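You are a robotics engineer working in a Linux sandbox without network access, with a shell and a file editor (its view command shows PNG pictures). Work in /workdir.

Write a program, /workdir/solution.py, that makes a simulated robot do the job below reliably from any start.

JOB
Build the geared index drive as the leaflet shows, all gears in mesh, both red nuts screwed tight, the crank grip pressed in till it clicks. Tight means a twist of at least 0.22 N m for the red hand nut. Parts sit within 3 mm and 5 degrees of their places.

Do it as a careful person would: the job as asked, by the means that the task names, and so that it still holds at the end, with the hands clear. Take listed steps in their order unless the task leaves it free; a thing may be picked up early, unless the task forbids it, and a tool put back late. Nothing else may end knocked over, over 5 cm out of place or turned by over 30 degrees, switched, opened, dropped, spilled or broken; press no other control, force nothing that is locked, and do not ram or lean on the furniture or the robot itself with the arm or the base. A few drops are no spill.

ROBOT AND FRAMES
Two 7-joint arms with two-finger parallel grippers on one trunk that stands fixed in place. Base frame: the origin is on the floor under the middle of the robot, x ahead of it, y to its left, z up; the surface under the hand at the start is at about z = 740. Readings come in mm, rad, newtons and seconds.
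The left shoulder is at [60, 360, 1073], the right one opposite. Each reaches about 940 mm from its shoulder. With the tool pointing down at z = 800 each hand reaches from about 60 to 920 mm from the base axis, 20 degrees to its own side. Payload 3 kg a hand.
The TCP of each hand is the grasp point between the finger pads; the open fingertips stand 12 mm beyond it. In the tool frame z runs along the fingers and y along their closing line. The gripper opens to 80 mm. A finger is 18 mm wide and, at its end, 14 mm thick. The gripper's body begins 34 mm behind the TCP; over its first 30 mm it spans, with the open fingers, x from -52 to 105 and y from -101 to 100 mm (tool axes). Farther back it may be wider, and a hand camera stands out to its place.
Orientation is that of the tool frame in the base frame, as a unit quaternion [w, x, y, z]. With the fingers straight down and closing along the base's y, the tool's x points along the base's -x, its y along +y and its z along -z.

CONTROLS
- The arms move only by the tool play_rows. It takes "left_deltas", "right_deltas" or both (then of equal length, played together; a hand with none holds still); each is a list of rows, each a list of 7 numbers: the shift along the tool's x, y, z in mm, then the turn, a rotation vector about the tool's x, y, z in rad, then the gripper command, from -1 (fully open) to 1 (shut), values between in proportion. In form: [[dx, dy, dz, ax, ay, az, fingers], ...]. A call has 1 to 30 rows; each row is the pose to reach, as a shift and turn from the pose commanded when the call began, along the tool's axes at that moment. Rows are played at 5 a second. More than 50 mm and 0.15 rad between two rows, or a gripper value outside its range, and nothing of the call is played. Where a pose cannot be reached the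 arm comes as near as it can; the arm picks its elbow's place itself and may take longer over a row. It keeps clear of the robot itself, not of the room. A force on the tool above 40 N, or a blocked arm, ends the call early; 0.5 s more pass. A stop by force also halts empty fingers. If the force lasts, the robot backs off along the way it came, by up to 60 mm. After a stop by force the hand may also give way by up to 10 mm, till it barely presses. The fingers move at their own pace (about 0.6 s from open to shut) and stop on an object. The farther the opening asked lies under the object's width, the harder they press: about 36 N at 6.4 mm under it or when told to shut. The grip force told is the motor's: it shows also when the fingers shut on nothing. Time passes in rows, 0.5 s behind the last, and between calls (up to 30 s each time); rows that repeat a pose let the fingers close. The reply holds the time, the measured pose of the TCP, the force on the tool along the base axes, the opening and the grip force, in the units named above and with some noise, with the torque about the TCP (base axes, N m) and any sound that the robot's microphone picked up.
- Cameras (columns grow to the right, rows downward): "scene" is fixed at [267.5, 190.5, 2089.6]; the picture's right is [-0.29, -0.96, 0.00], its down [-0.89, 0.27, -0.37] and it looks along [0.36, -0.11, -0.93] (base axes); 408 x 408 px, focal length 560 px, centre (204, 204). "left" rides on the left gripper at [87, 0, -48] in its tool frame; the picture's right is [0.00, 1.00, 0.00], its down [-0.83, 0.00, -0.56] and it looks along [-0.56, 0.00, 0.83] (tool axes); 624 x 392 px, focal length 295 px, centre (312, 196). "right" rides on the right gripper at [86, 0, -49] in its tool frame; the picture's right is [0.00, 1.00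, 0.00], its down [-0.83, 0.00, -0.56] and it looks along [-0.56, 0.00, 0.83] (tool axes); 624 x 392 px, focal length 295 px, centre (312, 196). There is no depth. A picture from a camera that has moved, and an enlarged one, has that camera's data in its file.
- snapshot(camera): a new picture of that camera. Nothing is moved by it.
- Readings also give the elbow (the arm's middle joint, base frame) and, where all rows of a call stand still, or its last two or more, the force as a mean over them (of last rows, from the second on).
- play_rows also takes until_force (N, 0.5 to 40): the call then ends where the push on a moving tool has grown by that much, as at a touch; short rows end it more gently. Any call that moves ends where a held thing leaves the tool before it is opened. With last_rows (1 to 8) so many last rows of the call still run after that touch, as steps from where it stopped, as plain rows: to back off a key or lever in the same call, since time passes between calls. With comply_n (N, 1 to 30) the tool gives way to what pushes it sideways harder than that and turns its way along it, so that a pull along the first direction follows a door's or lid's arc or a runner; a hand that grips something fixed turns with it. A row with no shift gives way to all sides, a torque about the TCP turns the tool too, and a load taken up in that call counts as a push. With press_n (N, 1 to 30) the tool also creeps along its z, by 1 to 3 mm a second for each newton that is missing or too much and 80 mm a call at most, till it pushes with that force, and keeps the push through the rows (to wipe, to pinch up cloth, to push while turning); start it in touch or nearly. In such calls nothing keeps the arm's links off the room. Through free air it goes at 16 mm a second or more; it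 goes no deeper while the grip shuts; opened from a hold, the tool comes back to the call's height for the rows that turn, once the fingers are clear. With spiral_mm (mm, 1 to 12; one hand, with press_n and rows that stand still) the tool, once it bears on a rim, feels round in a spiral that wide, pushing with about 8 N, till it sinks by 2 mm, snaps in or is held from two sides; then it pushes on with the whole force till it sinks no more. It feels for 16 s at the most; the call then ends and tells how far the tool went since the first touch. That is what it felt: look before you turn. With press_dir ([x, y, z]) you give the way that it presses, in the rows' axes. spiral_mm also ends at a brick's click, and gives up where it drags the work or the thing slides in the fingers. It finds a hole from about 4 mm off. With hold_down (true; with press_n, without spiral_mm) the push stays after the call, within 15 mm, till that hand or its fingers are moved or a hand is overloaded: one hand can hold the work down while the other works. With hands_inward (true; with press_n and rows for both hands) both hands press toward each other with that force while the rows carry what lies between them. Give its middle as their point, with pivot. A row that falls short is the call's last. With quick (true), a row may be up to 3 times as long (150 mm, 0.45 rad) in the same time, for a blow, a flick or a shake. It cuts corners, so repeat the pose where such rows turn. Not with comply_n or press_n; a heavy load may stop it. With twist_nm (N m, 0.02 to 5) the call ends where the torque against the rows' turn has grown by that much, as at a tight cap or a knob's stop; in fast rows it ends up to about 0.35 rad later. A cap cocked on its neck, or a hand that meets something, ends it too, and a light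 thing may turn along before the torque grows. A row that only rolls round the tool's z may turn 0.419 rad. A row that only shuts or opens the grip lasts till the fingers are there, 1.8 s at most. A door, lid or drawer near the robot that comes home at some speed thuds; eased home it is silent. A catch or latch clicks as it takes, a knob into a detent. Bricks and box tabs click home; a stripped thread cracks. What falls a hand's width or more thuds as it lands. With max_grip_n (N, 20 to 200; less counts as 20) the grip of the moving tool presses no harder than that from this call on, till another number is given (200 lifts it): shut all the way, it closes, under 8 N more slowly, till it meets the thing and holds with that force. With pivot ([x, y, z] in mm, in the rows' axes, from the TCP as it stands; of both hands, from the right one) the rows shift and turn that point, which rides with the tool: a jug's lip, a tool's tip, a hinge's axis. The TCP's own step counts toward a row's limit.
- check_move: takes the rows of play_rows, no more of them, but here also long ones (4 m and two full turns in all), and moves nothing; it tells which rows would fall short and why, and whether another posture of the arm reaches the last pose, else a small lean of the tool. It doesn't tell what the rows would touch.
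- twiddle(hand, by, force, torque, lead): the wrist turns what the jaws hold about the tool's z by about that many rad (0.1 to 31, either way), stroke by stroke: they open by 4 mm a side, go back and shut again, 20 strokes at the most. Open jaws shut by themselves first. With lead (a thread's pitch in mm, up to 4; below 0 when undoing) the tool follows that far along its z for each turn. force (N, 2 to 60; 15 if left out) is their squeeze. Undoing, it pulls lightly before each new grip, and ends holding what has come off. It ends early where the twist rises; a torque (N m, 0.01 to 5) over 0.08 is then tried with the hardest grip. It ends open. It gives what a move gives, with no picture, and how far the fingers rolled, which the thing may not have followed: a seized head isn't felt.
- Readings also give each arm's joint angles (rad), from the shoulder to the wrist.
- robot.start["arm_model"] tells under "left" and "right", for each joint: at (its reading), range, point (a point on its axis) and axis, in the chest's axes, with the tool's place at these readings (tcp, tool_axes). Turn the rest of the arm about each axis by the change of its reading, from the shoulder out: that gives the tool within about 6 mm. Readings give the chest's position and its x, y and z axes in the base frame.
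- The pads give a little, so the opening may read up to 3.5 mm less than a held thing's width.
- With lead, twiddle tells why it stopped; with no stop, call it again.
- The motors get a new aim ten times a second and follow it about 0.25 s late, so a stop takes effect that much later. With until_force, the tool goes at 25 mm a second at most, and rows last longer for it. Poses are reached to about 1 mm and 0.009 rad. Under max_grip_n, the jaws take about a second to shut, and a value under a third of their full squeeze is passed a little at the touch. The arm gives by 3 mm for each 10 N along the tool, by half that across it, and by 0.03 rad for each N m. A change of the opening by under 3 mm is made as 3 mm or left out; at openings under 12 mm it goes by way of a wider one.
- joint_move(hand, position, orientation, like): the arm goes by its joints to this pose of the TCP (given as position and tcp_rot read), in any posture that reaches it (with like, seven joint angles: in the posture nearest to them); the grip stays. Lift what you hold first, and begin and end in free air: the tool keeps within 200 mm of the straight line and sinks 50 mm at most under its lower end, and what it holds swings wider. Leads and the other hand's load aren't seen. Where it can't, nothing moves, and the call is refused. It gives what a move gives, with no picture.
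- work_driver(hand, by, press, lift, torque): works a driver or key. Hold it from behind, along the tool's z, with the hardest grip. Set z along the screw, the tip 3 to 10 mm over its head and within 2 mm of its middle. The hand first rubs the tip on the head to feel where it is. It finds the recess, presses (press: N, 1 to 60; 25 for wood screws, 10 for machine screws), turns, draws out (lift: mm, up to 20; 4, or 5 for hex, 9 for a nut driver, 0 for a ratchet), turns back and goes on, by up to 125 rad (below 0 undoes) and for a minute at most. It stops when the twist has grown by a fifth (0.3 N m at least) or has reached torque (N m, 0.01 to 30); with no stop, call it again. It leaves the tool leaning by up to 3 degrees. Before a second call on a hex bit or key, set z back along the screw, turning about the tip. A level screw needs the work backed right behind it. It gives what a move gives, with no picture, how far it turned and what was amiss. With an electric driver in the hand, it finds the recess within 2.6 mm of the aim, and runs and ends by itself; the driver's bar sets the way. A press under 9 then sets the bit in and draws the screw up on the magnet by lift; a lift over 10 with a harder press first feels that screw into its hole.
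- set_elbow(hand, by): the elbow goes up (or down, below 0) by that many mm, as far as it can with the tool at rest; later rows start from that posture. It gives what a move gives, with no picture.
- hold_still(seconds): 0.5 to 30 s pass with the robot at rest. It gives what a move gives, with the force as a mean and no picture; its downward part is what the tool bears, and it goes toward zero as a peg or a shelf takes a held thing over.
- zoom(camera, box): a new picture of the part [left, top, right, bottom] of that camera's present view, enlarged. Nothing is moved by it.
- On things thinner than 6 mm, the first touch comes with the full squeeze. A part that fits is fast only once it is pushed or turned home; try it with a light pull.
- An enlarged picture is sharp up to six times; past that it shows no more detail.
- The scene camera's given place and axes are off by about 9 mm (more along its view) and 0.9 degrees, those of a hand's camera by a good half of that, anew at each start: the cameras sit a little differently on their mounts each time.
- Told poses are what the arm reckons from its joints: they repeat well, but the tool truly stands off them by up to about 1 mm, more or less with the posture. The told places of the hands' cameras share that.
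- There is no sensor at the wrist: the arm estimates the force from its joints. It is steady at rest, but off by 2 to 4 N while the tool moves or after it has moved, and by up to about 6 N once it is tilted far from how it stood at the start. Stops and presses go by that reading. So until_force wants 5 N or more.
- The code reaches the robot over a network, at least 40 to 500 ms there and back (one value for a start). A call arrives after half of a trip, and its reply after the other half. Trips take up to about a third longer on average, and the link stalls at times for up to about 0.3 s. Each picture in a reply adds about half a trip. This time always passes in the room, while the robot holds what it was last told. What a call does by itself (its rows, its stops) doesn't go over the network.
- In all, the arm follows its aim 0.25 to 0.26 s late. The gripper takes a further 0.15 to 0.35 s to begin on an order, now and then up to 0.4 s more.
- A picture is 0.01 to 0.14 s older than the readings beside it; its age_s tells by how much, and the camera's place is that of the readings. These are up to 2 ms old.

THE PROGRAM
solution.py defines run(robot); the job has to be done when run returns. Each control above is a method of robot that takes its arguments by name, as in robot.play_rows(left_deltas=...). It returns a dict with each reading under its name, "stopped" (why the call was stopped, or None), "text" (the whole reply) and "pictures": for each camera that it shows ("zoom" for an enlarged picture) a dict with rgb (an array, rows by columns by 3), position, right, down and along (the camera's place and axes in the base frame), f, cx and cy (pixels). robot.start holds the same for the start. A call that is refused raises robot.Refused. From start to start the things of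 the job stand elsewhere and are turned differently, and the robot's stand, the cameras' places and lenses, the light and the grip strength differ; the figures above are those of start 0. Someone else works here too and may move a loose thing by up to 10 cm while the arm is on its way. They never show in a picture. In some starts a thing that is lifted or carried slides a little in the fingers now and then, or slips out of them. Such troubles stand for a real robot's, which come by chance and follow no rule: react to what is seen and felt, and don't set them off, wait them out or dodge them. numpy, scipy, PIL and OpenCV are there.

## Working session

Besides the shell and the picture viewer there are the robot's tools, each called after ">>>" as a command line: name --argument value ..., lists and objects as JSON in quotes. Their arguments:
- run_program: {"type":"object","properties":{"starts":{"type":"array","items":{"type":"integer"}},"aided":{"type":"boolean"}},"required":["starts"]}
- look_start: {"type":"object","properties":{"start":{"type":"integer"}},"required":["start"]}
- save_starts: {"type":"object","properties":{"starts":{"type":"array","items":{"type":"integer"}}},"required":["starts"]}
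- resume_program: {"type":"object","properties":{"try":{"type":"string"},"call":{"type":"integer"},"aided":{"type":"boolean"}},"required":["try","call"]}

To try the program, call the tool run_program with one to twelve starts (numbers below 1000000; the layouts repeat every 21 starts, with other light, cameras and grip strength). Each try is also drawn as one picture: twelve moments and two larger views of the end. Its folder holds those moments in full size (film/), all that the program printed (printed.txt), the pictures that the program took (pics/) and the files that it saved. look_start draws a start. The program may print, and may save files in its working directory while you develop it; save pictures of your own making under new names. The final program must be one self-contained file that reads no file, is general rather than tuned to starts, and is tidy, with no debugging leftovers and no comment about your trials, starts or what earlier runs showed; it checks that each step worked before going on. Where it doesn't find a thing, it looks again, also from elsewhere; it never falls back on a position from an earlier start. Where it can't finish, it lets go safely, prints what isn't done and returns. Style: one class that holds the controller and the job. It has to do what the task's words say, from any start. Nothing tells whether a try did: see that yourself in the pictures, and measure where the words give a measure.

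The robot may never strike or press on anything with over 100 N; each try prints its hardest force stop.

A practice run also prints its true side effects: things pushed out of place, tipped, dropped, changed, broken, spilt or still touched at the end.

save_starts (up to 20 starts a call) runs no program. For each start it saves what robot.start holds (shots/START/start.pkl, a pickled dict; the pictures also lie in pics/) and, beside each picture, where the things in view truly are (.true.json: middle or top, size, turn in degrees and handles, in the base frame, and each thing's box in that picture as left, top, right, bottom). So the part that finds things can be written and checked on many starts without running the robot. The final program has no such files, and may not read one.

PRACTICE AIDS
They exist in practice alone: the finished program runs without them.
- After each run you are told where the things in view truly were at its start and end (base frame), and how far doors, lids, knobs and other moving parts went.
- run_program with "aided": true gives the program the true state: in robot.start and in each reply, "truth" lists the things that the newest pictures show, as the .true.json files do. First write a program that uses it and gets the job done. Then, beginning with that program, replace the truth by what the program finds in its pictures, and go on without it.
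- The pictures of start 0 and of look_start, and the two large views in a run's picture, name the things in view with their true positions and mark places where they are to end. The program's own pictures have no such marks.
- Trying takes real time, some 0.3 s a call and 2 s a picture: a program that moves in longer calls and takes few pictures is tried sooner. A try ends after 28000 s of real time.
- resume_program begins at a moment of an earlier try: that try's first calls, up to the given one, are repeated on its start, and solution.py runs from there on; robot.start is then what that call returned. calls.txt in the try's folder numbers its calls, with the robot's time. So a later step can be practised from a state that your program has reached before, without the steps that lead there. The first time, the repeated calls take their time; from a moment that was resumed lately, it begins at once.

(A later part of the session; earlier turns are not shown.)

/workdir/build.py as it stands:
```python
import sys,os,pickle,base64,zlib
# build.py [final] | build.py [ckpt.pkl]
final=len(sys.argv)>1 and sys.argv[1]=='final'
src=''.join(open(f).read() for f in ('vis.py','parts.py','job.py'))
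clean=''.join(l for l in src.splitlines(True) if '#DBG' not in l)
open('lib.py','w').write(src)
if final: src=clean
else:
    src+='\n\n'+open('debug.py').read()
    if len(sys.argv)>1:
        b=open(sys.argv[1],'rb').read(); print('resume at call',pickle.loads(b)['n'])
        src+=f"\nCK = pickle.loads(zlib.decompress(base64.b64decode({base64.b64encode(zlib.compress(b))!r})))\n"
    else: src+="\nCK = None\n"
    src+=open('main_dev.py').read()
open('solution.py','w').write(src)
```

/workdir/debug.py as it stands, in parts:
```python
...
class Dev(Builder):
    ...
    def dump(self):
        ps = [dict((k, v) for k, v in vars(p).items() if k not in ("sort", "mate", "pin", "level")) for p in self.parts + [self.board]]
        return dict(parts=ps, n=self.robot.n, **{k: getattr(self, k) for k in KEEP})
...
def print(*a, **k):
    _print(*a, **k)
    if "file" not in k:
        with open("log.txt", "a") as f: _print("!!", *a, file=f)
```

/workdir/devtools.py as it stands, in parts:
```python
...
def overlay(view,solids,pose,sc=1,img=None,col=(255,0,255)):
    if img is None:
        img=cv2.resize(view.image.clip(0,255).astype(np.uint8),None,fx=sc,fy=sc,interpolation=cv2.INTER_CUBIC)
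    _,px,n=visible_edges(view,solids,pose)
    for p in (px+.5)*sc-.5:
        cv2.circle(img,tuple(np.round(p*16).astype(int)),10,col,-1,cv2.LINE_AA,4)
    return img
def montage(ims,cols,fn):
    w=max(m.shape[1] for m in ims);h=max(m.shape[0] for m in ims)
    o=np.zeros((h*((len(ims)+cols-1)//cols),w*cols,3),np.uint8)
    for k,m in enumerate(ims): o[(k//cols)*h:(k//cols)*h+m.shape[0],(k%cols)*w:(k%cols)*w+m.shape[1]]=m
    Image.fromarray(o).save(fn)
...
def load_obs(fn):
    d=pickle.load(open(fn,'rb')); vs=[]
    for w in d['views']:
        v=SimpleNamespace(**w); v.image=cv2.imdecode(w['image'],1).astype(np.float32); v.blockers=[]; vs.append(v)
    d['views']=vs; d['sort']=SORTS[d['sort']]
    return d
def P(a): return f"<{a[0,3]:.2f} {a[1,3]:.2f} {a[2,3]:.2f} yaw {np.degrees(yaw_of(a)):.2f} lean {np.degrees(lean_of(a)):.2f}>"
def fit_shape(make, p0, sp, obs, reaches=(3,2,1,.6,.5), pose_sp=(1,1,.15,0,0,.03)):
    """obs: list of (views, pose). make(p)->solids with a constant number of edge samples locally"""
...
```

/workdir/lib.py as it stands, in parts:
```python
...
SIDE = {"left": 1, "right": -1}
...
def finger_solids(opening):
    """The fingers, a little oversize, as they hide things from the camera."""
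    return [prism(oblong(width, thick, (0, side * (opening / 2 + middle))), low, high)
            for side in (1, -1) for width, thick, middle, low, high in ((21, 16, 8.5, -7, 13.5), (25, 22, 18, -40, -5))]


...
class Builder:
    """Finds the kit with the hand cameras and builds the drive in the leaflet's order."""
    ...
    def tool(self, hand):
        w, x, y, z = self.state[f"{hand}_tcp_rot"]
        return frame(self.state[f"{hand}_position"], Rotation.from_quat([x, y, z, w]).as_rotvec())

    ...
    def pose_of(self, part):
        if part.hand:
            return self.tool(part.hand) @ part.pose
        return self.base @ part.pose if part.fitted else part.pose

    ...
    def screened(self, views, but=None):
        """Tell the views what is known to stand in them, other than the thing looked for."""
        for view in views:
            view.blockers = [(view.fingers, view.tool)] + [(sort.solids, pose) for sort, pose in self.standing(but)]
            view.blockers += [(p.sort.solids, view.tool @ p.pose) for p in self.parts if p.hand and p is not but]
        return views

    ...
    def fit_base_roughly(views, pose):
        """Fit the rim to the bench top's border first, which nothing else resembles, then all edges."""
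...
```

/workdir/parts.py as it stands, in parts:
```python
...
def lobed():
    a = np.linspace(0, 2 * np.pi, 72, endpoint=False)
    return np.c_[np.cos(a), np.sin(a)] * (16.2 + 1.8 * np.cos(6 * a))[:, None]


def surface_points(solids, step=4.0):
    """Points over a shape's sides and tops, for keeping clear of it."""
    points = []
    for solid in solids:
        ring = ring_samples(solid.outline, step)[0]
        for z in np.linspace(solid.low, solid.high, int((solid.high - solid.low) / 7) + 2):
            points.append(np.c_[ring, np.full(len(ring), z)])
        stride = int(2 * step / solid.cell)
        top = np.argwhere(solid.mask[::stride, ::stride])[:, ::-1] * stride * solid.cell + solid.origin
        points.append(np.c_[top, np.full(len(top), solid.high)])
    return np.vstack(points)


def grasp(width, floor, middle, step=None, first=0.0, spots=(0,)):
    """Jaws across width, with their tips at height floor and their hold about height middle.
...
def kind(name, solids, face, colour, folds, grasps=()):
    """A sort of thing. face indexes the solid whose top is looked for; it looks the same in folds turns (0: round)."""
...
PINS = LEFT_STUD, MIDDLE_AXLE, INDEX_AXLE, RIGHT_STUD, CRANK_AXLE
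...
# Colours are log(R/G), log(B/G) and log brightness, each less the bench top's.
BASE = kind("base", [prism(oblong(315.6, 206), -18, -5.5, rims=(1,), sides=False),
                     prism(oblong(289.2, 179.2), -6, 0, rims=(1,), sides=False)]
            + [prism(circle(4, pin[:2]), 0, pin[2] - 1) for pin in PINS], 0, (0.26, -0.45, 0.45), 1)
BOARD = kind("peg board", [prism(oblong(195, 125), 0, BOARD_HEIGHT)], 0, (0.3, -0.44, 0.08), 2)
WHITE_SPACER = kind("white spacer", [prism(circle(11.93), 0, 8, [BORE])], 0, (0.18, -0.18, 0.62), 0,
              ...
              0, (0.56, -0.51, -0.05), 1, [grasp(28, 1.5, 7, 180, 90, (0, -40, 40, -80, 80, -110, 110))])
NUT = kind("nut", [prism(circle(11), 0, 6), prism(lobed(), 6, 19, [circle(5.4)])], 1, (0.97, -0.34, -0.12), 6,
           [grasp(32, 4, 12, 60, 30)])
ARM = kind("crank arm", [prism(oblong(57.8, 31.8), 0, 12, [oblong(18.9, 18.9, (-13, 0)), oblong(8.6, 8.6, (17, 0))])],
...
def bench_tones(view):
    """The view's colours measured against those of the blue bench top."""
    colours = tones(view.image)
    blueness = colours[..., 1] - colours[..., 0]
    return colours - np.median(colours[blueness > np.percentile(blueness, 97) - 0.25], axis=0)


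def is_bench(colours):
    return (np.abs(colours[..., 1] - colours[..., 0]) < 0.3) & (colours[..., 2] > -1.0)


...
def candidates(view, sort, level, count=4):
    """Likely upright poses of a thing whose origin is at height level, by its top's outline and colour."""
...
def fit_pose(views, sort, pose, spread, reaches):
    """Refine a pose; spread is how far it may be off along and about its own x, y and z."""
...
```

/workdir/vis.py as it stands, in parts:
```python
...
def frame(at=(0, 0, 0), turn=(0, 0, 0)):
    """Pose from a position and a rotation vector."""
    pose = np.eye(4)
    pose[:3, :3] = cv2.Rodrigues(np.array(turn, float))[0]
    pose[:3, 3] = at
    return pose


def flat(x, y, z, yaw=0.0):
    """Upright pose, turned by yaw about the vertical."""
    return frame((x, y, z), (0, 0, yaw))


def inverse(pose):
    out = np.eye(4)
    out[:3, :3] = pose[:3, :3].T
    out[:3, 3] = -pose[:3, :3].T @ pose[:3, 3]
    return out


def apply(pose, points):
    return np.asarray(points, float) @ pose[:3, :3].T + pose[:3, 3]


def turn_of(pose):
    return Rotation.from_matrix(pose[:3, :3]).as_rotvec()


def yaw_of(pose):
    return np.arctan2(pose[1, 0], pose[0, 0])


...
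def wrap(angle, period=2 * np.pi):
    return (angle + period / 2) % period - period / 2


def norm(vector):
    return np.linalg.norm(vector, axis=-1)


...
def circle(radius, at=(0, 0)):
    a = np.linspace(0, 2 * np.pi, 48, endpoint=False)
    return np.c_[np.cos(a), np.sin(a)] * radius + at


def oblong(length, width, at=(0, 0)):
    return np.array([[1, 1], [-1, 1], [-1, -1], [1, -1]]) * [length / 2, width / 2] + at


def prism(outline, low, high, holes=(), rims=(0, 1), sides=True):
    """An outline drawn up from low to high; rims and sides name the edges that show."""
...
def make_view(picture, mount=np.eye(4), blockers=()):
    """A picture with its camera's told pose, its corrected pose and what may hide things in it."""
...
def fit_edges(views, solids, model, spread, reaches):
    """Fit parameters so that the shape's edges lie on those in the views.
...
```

View /workdir/pics/b.png

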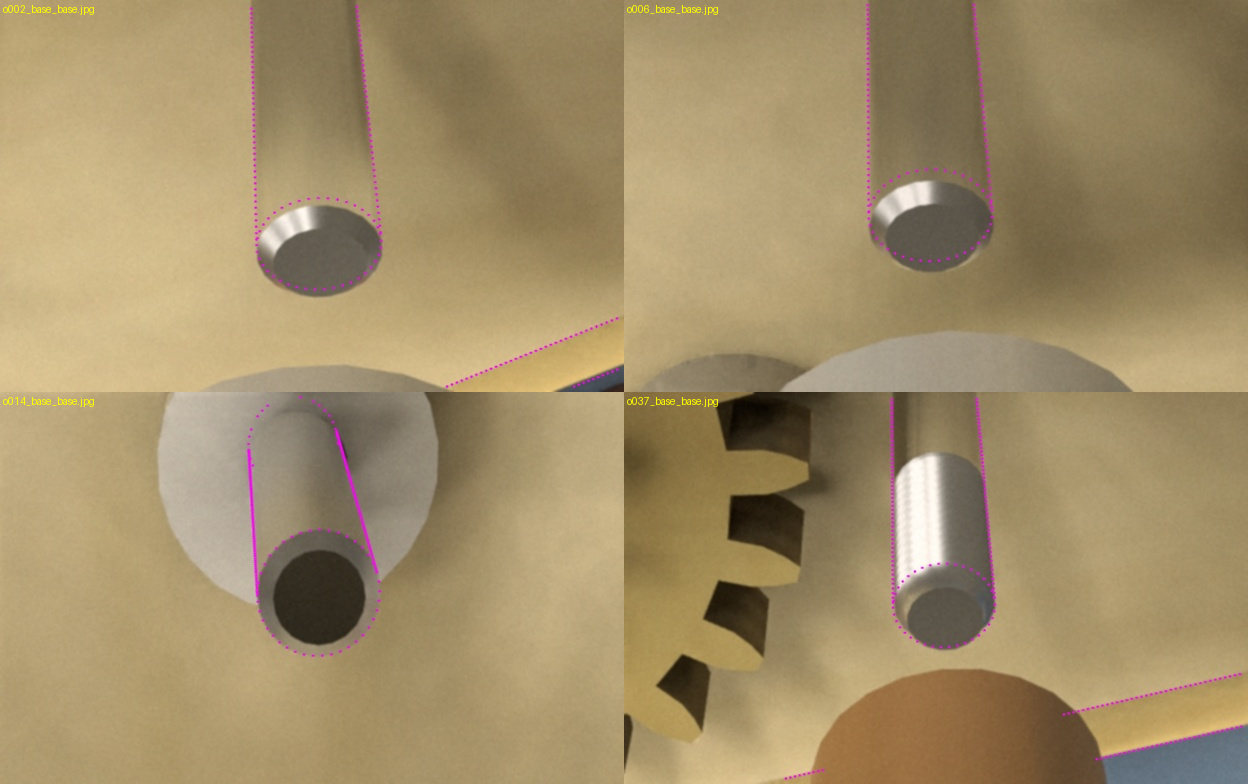

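```bash
cd /workdir && cat runs/006_start0/pics/003_left.json; echo; cat >> devtools.py <<'E'
import json
def load_pic(fn):
    j=json.load(open(fn[:-4]+'.json')); 
    p=dict(j); p['rgb']=np.array(Image.open(fn).convert('RGB'))
    return p
E
python3 - <<'E'
s=open('parts.py').read()
s=s.replace("(16.2 + 1.8 * np.cos(6 * a))","(16.45 + 1.95 * np.cos(6 * a))")
s=s.replace('''NUT = kind("nut", [prism(circle(11), 0, 6), prism(lobed(), 6, 19, [circle(5.4)])], 1, (0.97, -0.34, -0.12), 6,
           [grasp(32, 4, 12, 60, 30)])''','''NUT = kind("nut", [prism(circle(9.1), 0, 6.6, rims=(0,)), prism(lobed(), 6.6, 18.4), ring_mark(5.5, 19)],
           1, (0.97, -0.34, -0.12), 6, [grasp(33, 4, 12, 60, 30)])''')
s=s.replace('''def surface_points(''','''def ring_mark(radius, z, at=(0, 0)):
    return prism(circle(radius, at), z - 0.1, z, rims=(1,), sides=False)


def surface_points(''')
s=s.replace('''            + [prism(circle(4, pin[:2]), 0, pin[2] - 1) for pin in PINS], 0,''','''            + [prism(circle(4, pin[:2]), 0, pin[2] - 1) for pin in PINS]
            + [ring_mark(3, pin[2], pin[:2]) for pin in PINS], 0,''')
open('parts.py','w').write(s)
E
python3 build.py
```

```text
{"position": [471.8, 99.9, 1105.6], "right": [-0.0004, 1.0, -0.0002], "down": [0.8277, 0.0005, 0.5612], "along": [0.5612, 0.0001, -0.8277], "f": 295.0, "cx": 312.0, "cy": 196.0, "age_s": 0.127}
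```

```bash
cd /workdir && cat > t9.py <<'E'
from devtools import *
s0=pickle.load(open('shots/0/start.pkl','rb'))
class R: start=s0
b=Builder(R)
ims=[]
B0=flat(730,70,758,-np.pi/2)
for n in ('003_left','006_left','009_left','019_right'):
    h=n[4:]; v=make_view(load_pic(f'runs/006_start0/pics/{n}.png')); v.tool=v.told@inverse(b.lens[h]); v.blockers=[(finger_solids(80),v.tool)]
    cs=candidates(v,BASE,758)
    print(n,[P(c) for c in cs])
    c=cs[0] if wrap(yaw_of(cs[0])+np.pi/2)**2<1 else cs[0]@flat(0,0,0,np.pi)
    wood = cv2.GaussianBlur(200 * np.float32(~is_bench(bench_tones(v))), (0, 0), 1.5)
    p,s=b.fit_base_roughly([v],c); print(P(p),s)
    ims.append(overlay(v,BASE.solids,p)); 
    border = SimpleNamespace(**{**vars(v), "image": np.dstack([wood] * 3)})
    rim = SimpleNamespace(solids=BASE.solids[:1], folds=1)
    pose, _ = fit_pose([border], rim, c, (15, 15, 10, 0.015, 0.015, 0.05), (30, 20, 12, 8, 5))
    ims.append(overlay(border,rim.solids,pose))
montage(ims,2,'pics/a.png')
E
python3 t9.py
```

```text
003_left ['<718.80 69.52 758.00 yaw 90.72 lean 0.00>', '<720.80 39.52 758.00 yaw 90.72 lean 0.00>', '<716.80 99.52 758.00 yaw 90.72 lean 0.00>', '<718.80 9.52 758.00 yaw 91.67 lean 0.00>']
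<716.47 69.77 758.55 yaw -89.23 lean 1.58> 0.6014379
006_left ['<721.57 69.73 758.00 yaw 90.72 lean 0.00>', '<721.57 15.73 758.00 yaw 90.72 lean 0.00>', '<719.57 99.73 758.00 yaw 90.72 lean 0.00>', '<761.57 69.73 758.00 yaw 89.76 lean 0.00>']
<711.10 76.31 768.43 yaw -89.02 lean 0.79> 0.61451185
009_left ['<717.36 68.29 758.00 yaw 90.72 lean 0.00>', '<717.36 114.29 758.00 yaw 90.72 lean 0.00>', '<715.36 38.29 758.00 yaw 92.63 lean 0.00>', '<755.36 68.29 758.00 yaw 90.72 lean 0.00>']
<710.51 65.36 763.32 yaw -89.87 lean 1.20> 0.5245522
019_right ['<733.20 62.27 758.00 yaw 89.76 lean 0.00>', '<733.20 22.27 758.00 yaw 90.72 lean 0.00>', '<765.20 62.27 758.00 yaw 81.17 lean 0.00>', '<785.20 20.27 758.00 yaw 175.71 lean 0.00>']
<729.78 73.76 757.94 yaw -89.46 lean 1.33> 0.45955372
```

View /workdir/pics/a.png

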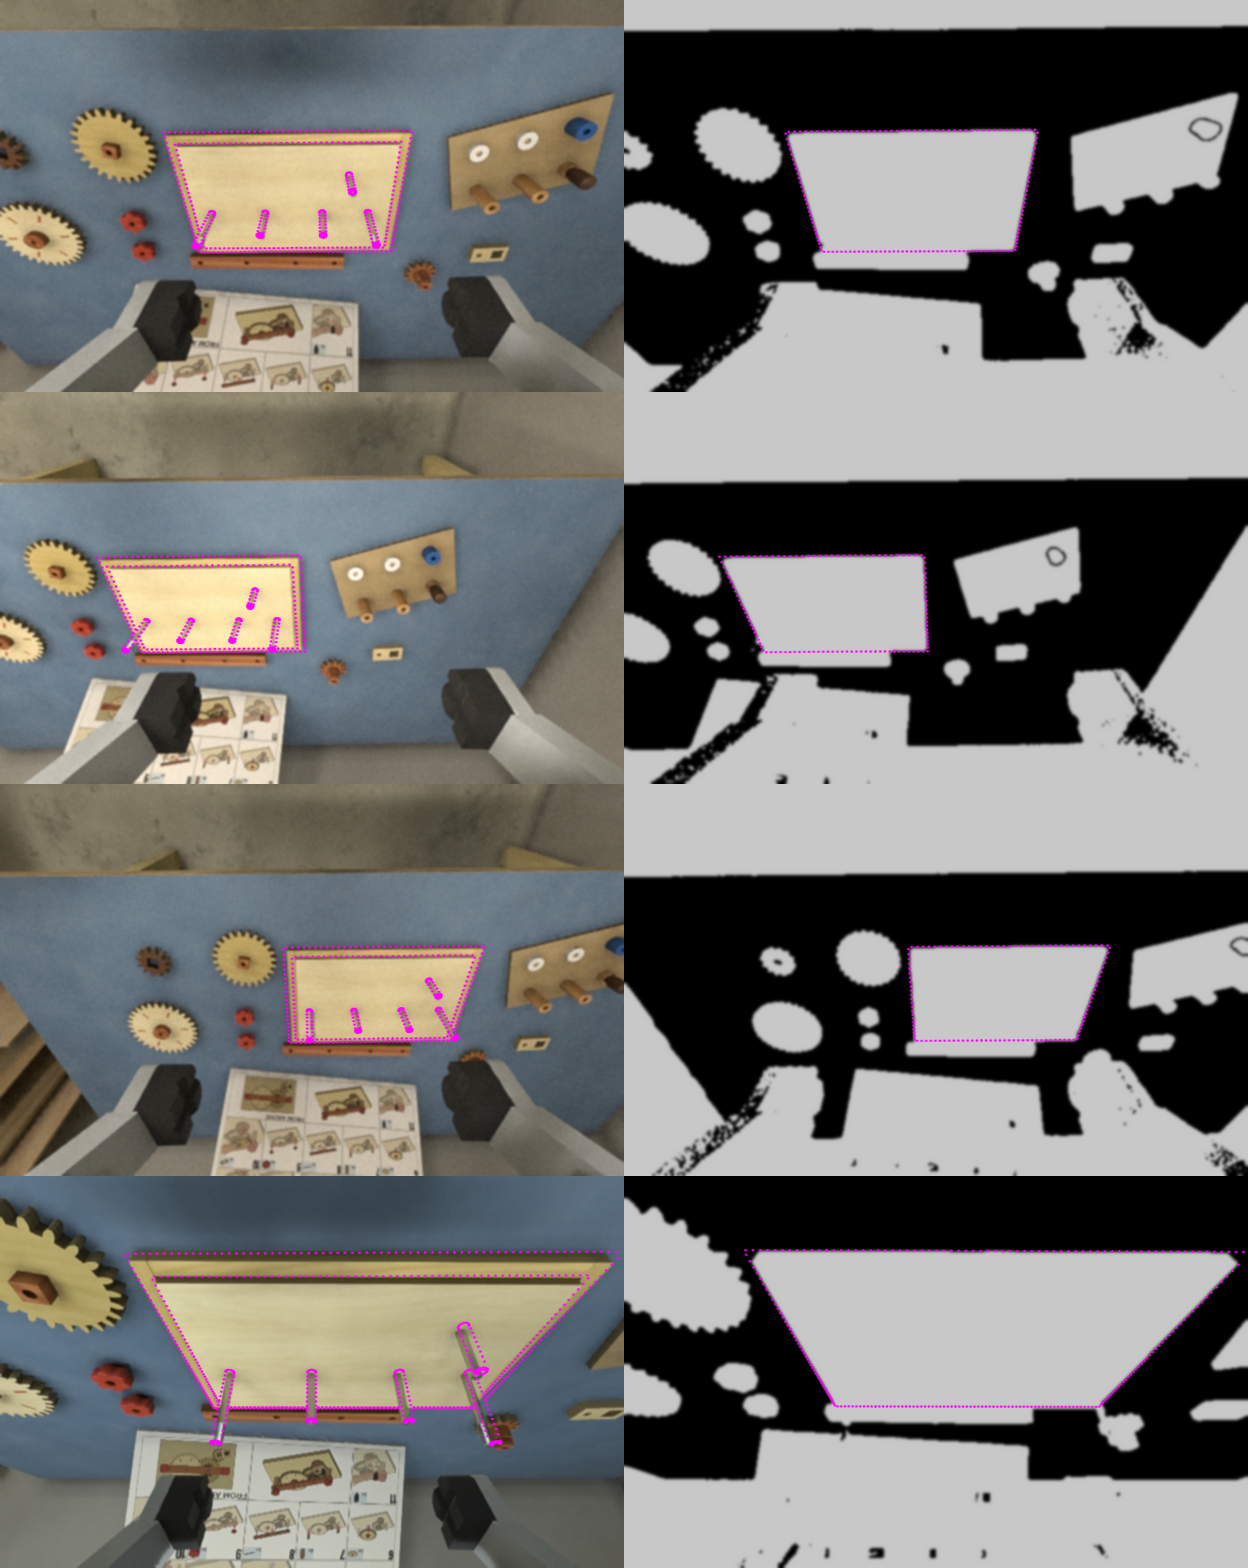

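```bash
cd /workdir && python3 - <<'E'
s=open('parts.py').read()
s=s.replace('''[prism(oblong(315.6, 206), -18, -5.5, rims=(1,), sides=False),
                     prism(oblong(289.2, 179.2), -6, 0, rims=(1,), sides=False)]''','''[prism(oblong(315.6, 206), -18, -5.5, sides=False),
                     prism(oblong(289.2, 179.2), -5.5, 0, rims=(1,), sides=False)]''')
open('parts.py','w').write(s)
E
python3 build.py; cat > t9.py <<'E'
from devtools import *
s0=pickle.load(open('shots/0/start.pkl','rb'))
class R: start=s0
b=Builder(R)
g,M,B=pickle.load(open('cal0.pkl','rb'))
B0=flat(722,74,758,-np.pi/2)
V={'left':[],'right':[]}
for n in '003_left 006_left 009_left 012_left 016_right 019_right 021_right 024_right 026_right 029_right 031_right 040_left 042_left 044_left 047_left 050_left 052_left 055_left'.split():
    h=n[4:]; v=make_view(load_pic(f'runs/006_start0/pics/{n}.png')); v.tool=v.told@inverse(b.lens[h]); v.blockers=[(finger_solids(80),v.tool)]
    p,s=b.fit_base_roughly([v],B0); p2,s2=b.fit_base_roughly([v],B0@flat(0,0,0,np.pi));print(n,P(p),s.round(2),s2.round(2))
    v.seen=inverse(v.pose)@p
    if int(n[:3])>12: V[h].append(v)
corners = np.array([(x, y, z) for x in (-100, 100) for y in (-50, 50) for z in (0, 50)])
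for h,views in V.items():
    def misses(x):
        mount, base = frame(x[:3], x[3:6] / 100), B0 @ flat(*x[6:9], x[9] / 100)
        return np.ravel([apply(v.told @ mount @ v.seen, corners) - apply(base, corners) for v in views])
    fit = least_squares(misses, np.zeros(10), loss="soft_l1", f_scale=0.5)
    m=frame(fit.x[:3], fit.x[3:6] / 100); base=B0 @ flat(*fit.x[6:9], fit.x[9] / 100)
    print(h,fit.x[:6],np.std(fit.fun),P(base)); print('cal0',M[h][:3,3],turn_of(M[h])*100)
    def model(x,v): return v.pose@inverse(v.told@m@frame(x[:3],x[3:6]))@base@flat(*x[6:])
    x,sh=fit_edges(views,BASE.solids,model,(2,2,2,.01,.01,.01,2,2,2,.01),(2,1.5,1.5))
    m2=m@frame(x[:3],x[3:6]); print('joint',m2[:3,3],turn_of(m2)*100,P(base@flat(*x[6:])),sh)
    V[h]=(views,m2,base@flat(*x[6:]))
pickle.dump(V,open('/tmp/V.pkl','wb'))
E
python3 t9.py
```

```text
003_left <720.82 70.59 756.43 yaw -89.63 lean 0.83> 0.88 0.53
006_left <721.11 71.17 759.35 yaw -89.56 lean 0.66> 0.87 0.45
009_left <719.54 70.08 755.78 yaw -89.66 lean 0.85> 0.88 0.45
012_left <721.98 74.43 755.97 yaw -89.65 lean 0.71> 0.87 0.47
016_right <735.55 73.53 754.17 yaw -90.22 lean 0.23> 0.89 0.55
019_right <735.93 73.58 756.83 yaw -90.22 lean 0.31> 0.78 0.5
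021_right <735.18 66.47 752.91 yaw -90.15 lean 0.26> 0.91 0.55
024_right <727.21 77.12 754.21 yaw -90.29 lean 0.18> 0.86 0.51
026_right <723.15 68.78 751.26 yaw -90.18 lean 0.20> 0.86 0.58
029_right <721.74 69.99 754.31 yaw -90.18 lean 0.06> 0.94 0.62
031_right <731.50 75.49 752.26 yaw -90.13 lean 0.20> 0.89 0.52
040_left <720.71 71.49 755.51 yaw -89.62 lean 0.72> 0.89 0.54
042_left <721.93 71.75 752.32 yaw -89.88 lean 0.74> 0.72 0.6
044_left <723.38 63.54 756.94 yaw -89.59 lean 0.57> 0.91 0.54
047_left <728.94 78.03 755.81 yaw -89.57 lean 0.82> 0.88 0.52
050_left <736.89 72.31 759.51 yaw -89.33 lean 0.38> 0.89 0.59
052_left <737.50 72.45 755.49 yaw -89.65 lean 0.62> 0.93 0.6
055_left <722.90 75.65 758.53 yaw -89.49 lean 0.56> 0.89 0.58
left [-3.608  7.99   3.791  0.18   0.609  1.139] 0.17728769990512014 <729.21 69.82 756.66 yaw -89.98 lean 0.00>
cal0 [-3.588  8.203  2.942] [0.124 0.641 1.134]
joint [-3.896  7.956  3.912] [0.173 0.723 0.916] <729.18 69.75 756.50 yaw -89.83 lean 0.00> 0.86080927
right [-4.144 -3.164 -5.753  0.266  0.169  0.006] 0.15364013071612806 <728.98 69.86 756.72 yaw -90.15 lean 0.00>
cal0 [-4.654 -2.764 -6.45 ] [ 0.27   0.393 -0.259]
joint [-4.073 -3.163 -5.627] [0.289 0.145 0.022] <729.02 69.84 756.54 yaw -90.18 lean 0.00> 0.8700361
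```

```bash
cd /workdir && cat >> devtools.py <<'E'
def builder_from(state,width=None,start=0):
    s0=pickle.load(open(f'shots/{start}/start.pkl','rb'))
    b=Builder(SimpleNamespace(start=s0)); b.note=lambda *a,**k:None
    for k,v in state.items():
        if k not in('parts','n'): setattr(b,k,v)
    for p,q in zip(b.parts+[b.board],state['parts']): vars(p).update(q)
    return b
def screen_obs(d,but):
    b=builder_from(d['state'])
    for v in d['views']:
        h=min(SIDE,key=lambda h:norm((v.told@b.mount[h]-v.pose).ravel())); v.fingers=finger_solids(d['width'][h])
    if but=='own': but=min((p for p in b.parts if p.sort is d['sort'] and p.pose is not None),key=lambda p:norm((d['views'][0].tool@p.pose if p.hand else b.pose_of(p))[:3,3]-d['pose'][:3,3]))
    b.screened(d['views'],but); return b
E
cat > t8.py <<'E'
from devtools import *
import glob
obs=[]
for fn in sorted(glob.glob('runs/006_start0/o*.pkl')):
    d=load_obs(fn)
    if d['tag']!='base': continue
    screen_obs(d,BASE)
    k=SimpleNamespace(solids=BASE.solids[2:],folds=1)
    p,s=fit_pose(d['views'],k,d['pose'],(2,2,2,.001,.001,.005),(2,1.5,1,.7,.5))
    p2,s2=fit_pose(d['views'],BASE,d['pose'],(2,2,2,.001,.001,.005),(2,1.5,1,.7,.5))
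    print(fn[-8:-4],P(p),s.round(2),P(p2),s2.round(2))
    obs.append((d['views'],p))
def make(p): return [prism(oblong(p[0],p[1],p[6:8]), p[8], p[2], sides=False), prism(oblong(p[3], p[4]), p[2], p[5], rims=(1,), sides=False)]+BASE.solids[2:]
p,Q=fit_shape(make,(315.6,206,-5.5,289.2,179.2,0,0,0,-18),(1,1,1,1,1,.5,.5,.5,1),obs,(1.5,1,.7),(1,1,1,.001,.001,.003))
print([P(q) for q in Q])
E
python3 t8.py
```

```text
o002 <729.77 69.75 757.02 yaw -90.08 lean 0.05> 0.85 <729.75 69.75 756.45 yaw -90.09 lean 0.10> 0.75
o006 <729.65 69.73 756.77 yaw -90.13 lean 0.01> 0.9 <729.24 69.82 756.76 yaw -90.06 lean 0.08> 0.74
o010 <729.61 69.58 756.74 yaw -90.00 lean 0.07> 0.86 <729.49 69.69 756.40 yaw -90.06 lean 0.13> 0.83
o014 <729.10 69.41 756.61 yaw -90.15 lean 0.03> 0.77 <729.09 69.36 756.36 yaw -90.15 lean 0.05> 0.85
o020 <729.55 69.80 756.68 yaw -90.19 lean 0.03> 0.83 <729.25 69.72 756.65 yaw -90.07 lean 0.03> 0.8
o027 <729.15 69.76 756.87 yaw -89.98 lean 0.01> 0.74 <729.12 69.77 756.23 yaw -90.01 lean 0.01> 0.67
o032 <729.12 70.55 757.28 yaw -90.21 lean 0.02> 0.86 <729.22 70.54 756.93 yaw -90.18 lean 0.07> 0.85
o037 <729.26 70.01 757.74 yaw -89.90 lean 0.09> 0.63 <729.32 69.95 756.81 yaw -89.93 lean 0.13> 0.7
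o041 <729.06 69.60 757.28 yaw -89.94 lean 0.07> 0.74 <729.05 69.79 756.89 yaw -89.91 lean 0.12> 0.87
1.5 [315.88 206.42  -6.38 289.3  179.69  -0.68  -0.05   0.17 -17.81] 0.88
1 [315.89 206.44  -6.42 289.4  179.77  -0.79  -0.07   0.16 -17.78] 0.85
0.7 [315.92 206.46  -6.48 289.44 179.79  -0.86  -0.06   0.15 -17.81] 0.84
['<729.74 69.75 757.06 yaw -90.07 lean 0.07>', '<729.44 69.82 756.96 yaw -90.09 lean 0.02>', '<729.48 69.62 756.90 yaw -90.02 lean 0.10>', '<729.01 69.48 756.83 yaw -90.20 lean 0.08>', '<729.46 69.80 757.06 yaw -90.06 lean 0.05>', '<729.23 69.75 756.66 yaw -89.99 lean 0.03>', '<729.02 70.53 757.45 yaw -90.21 lean 0.02>', '<729.44 69.87 757.34 yaw -89.91 lean 0.17>', '<729.07 69.45 757.16 yaw -89.92 lean 0.10>']
```

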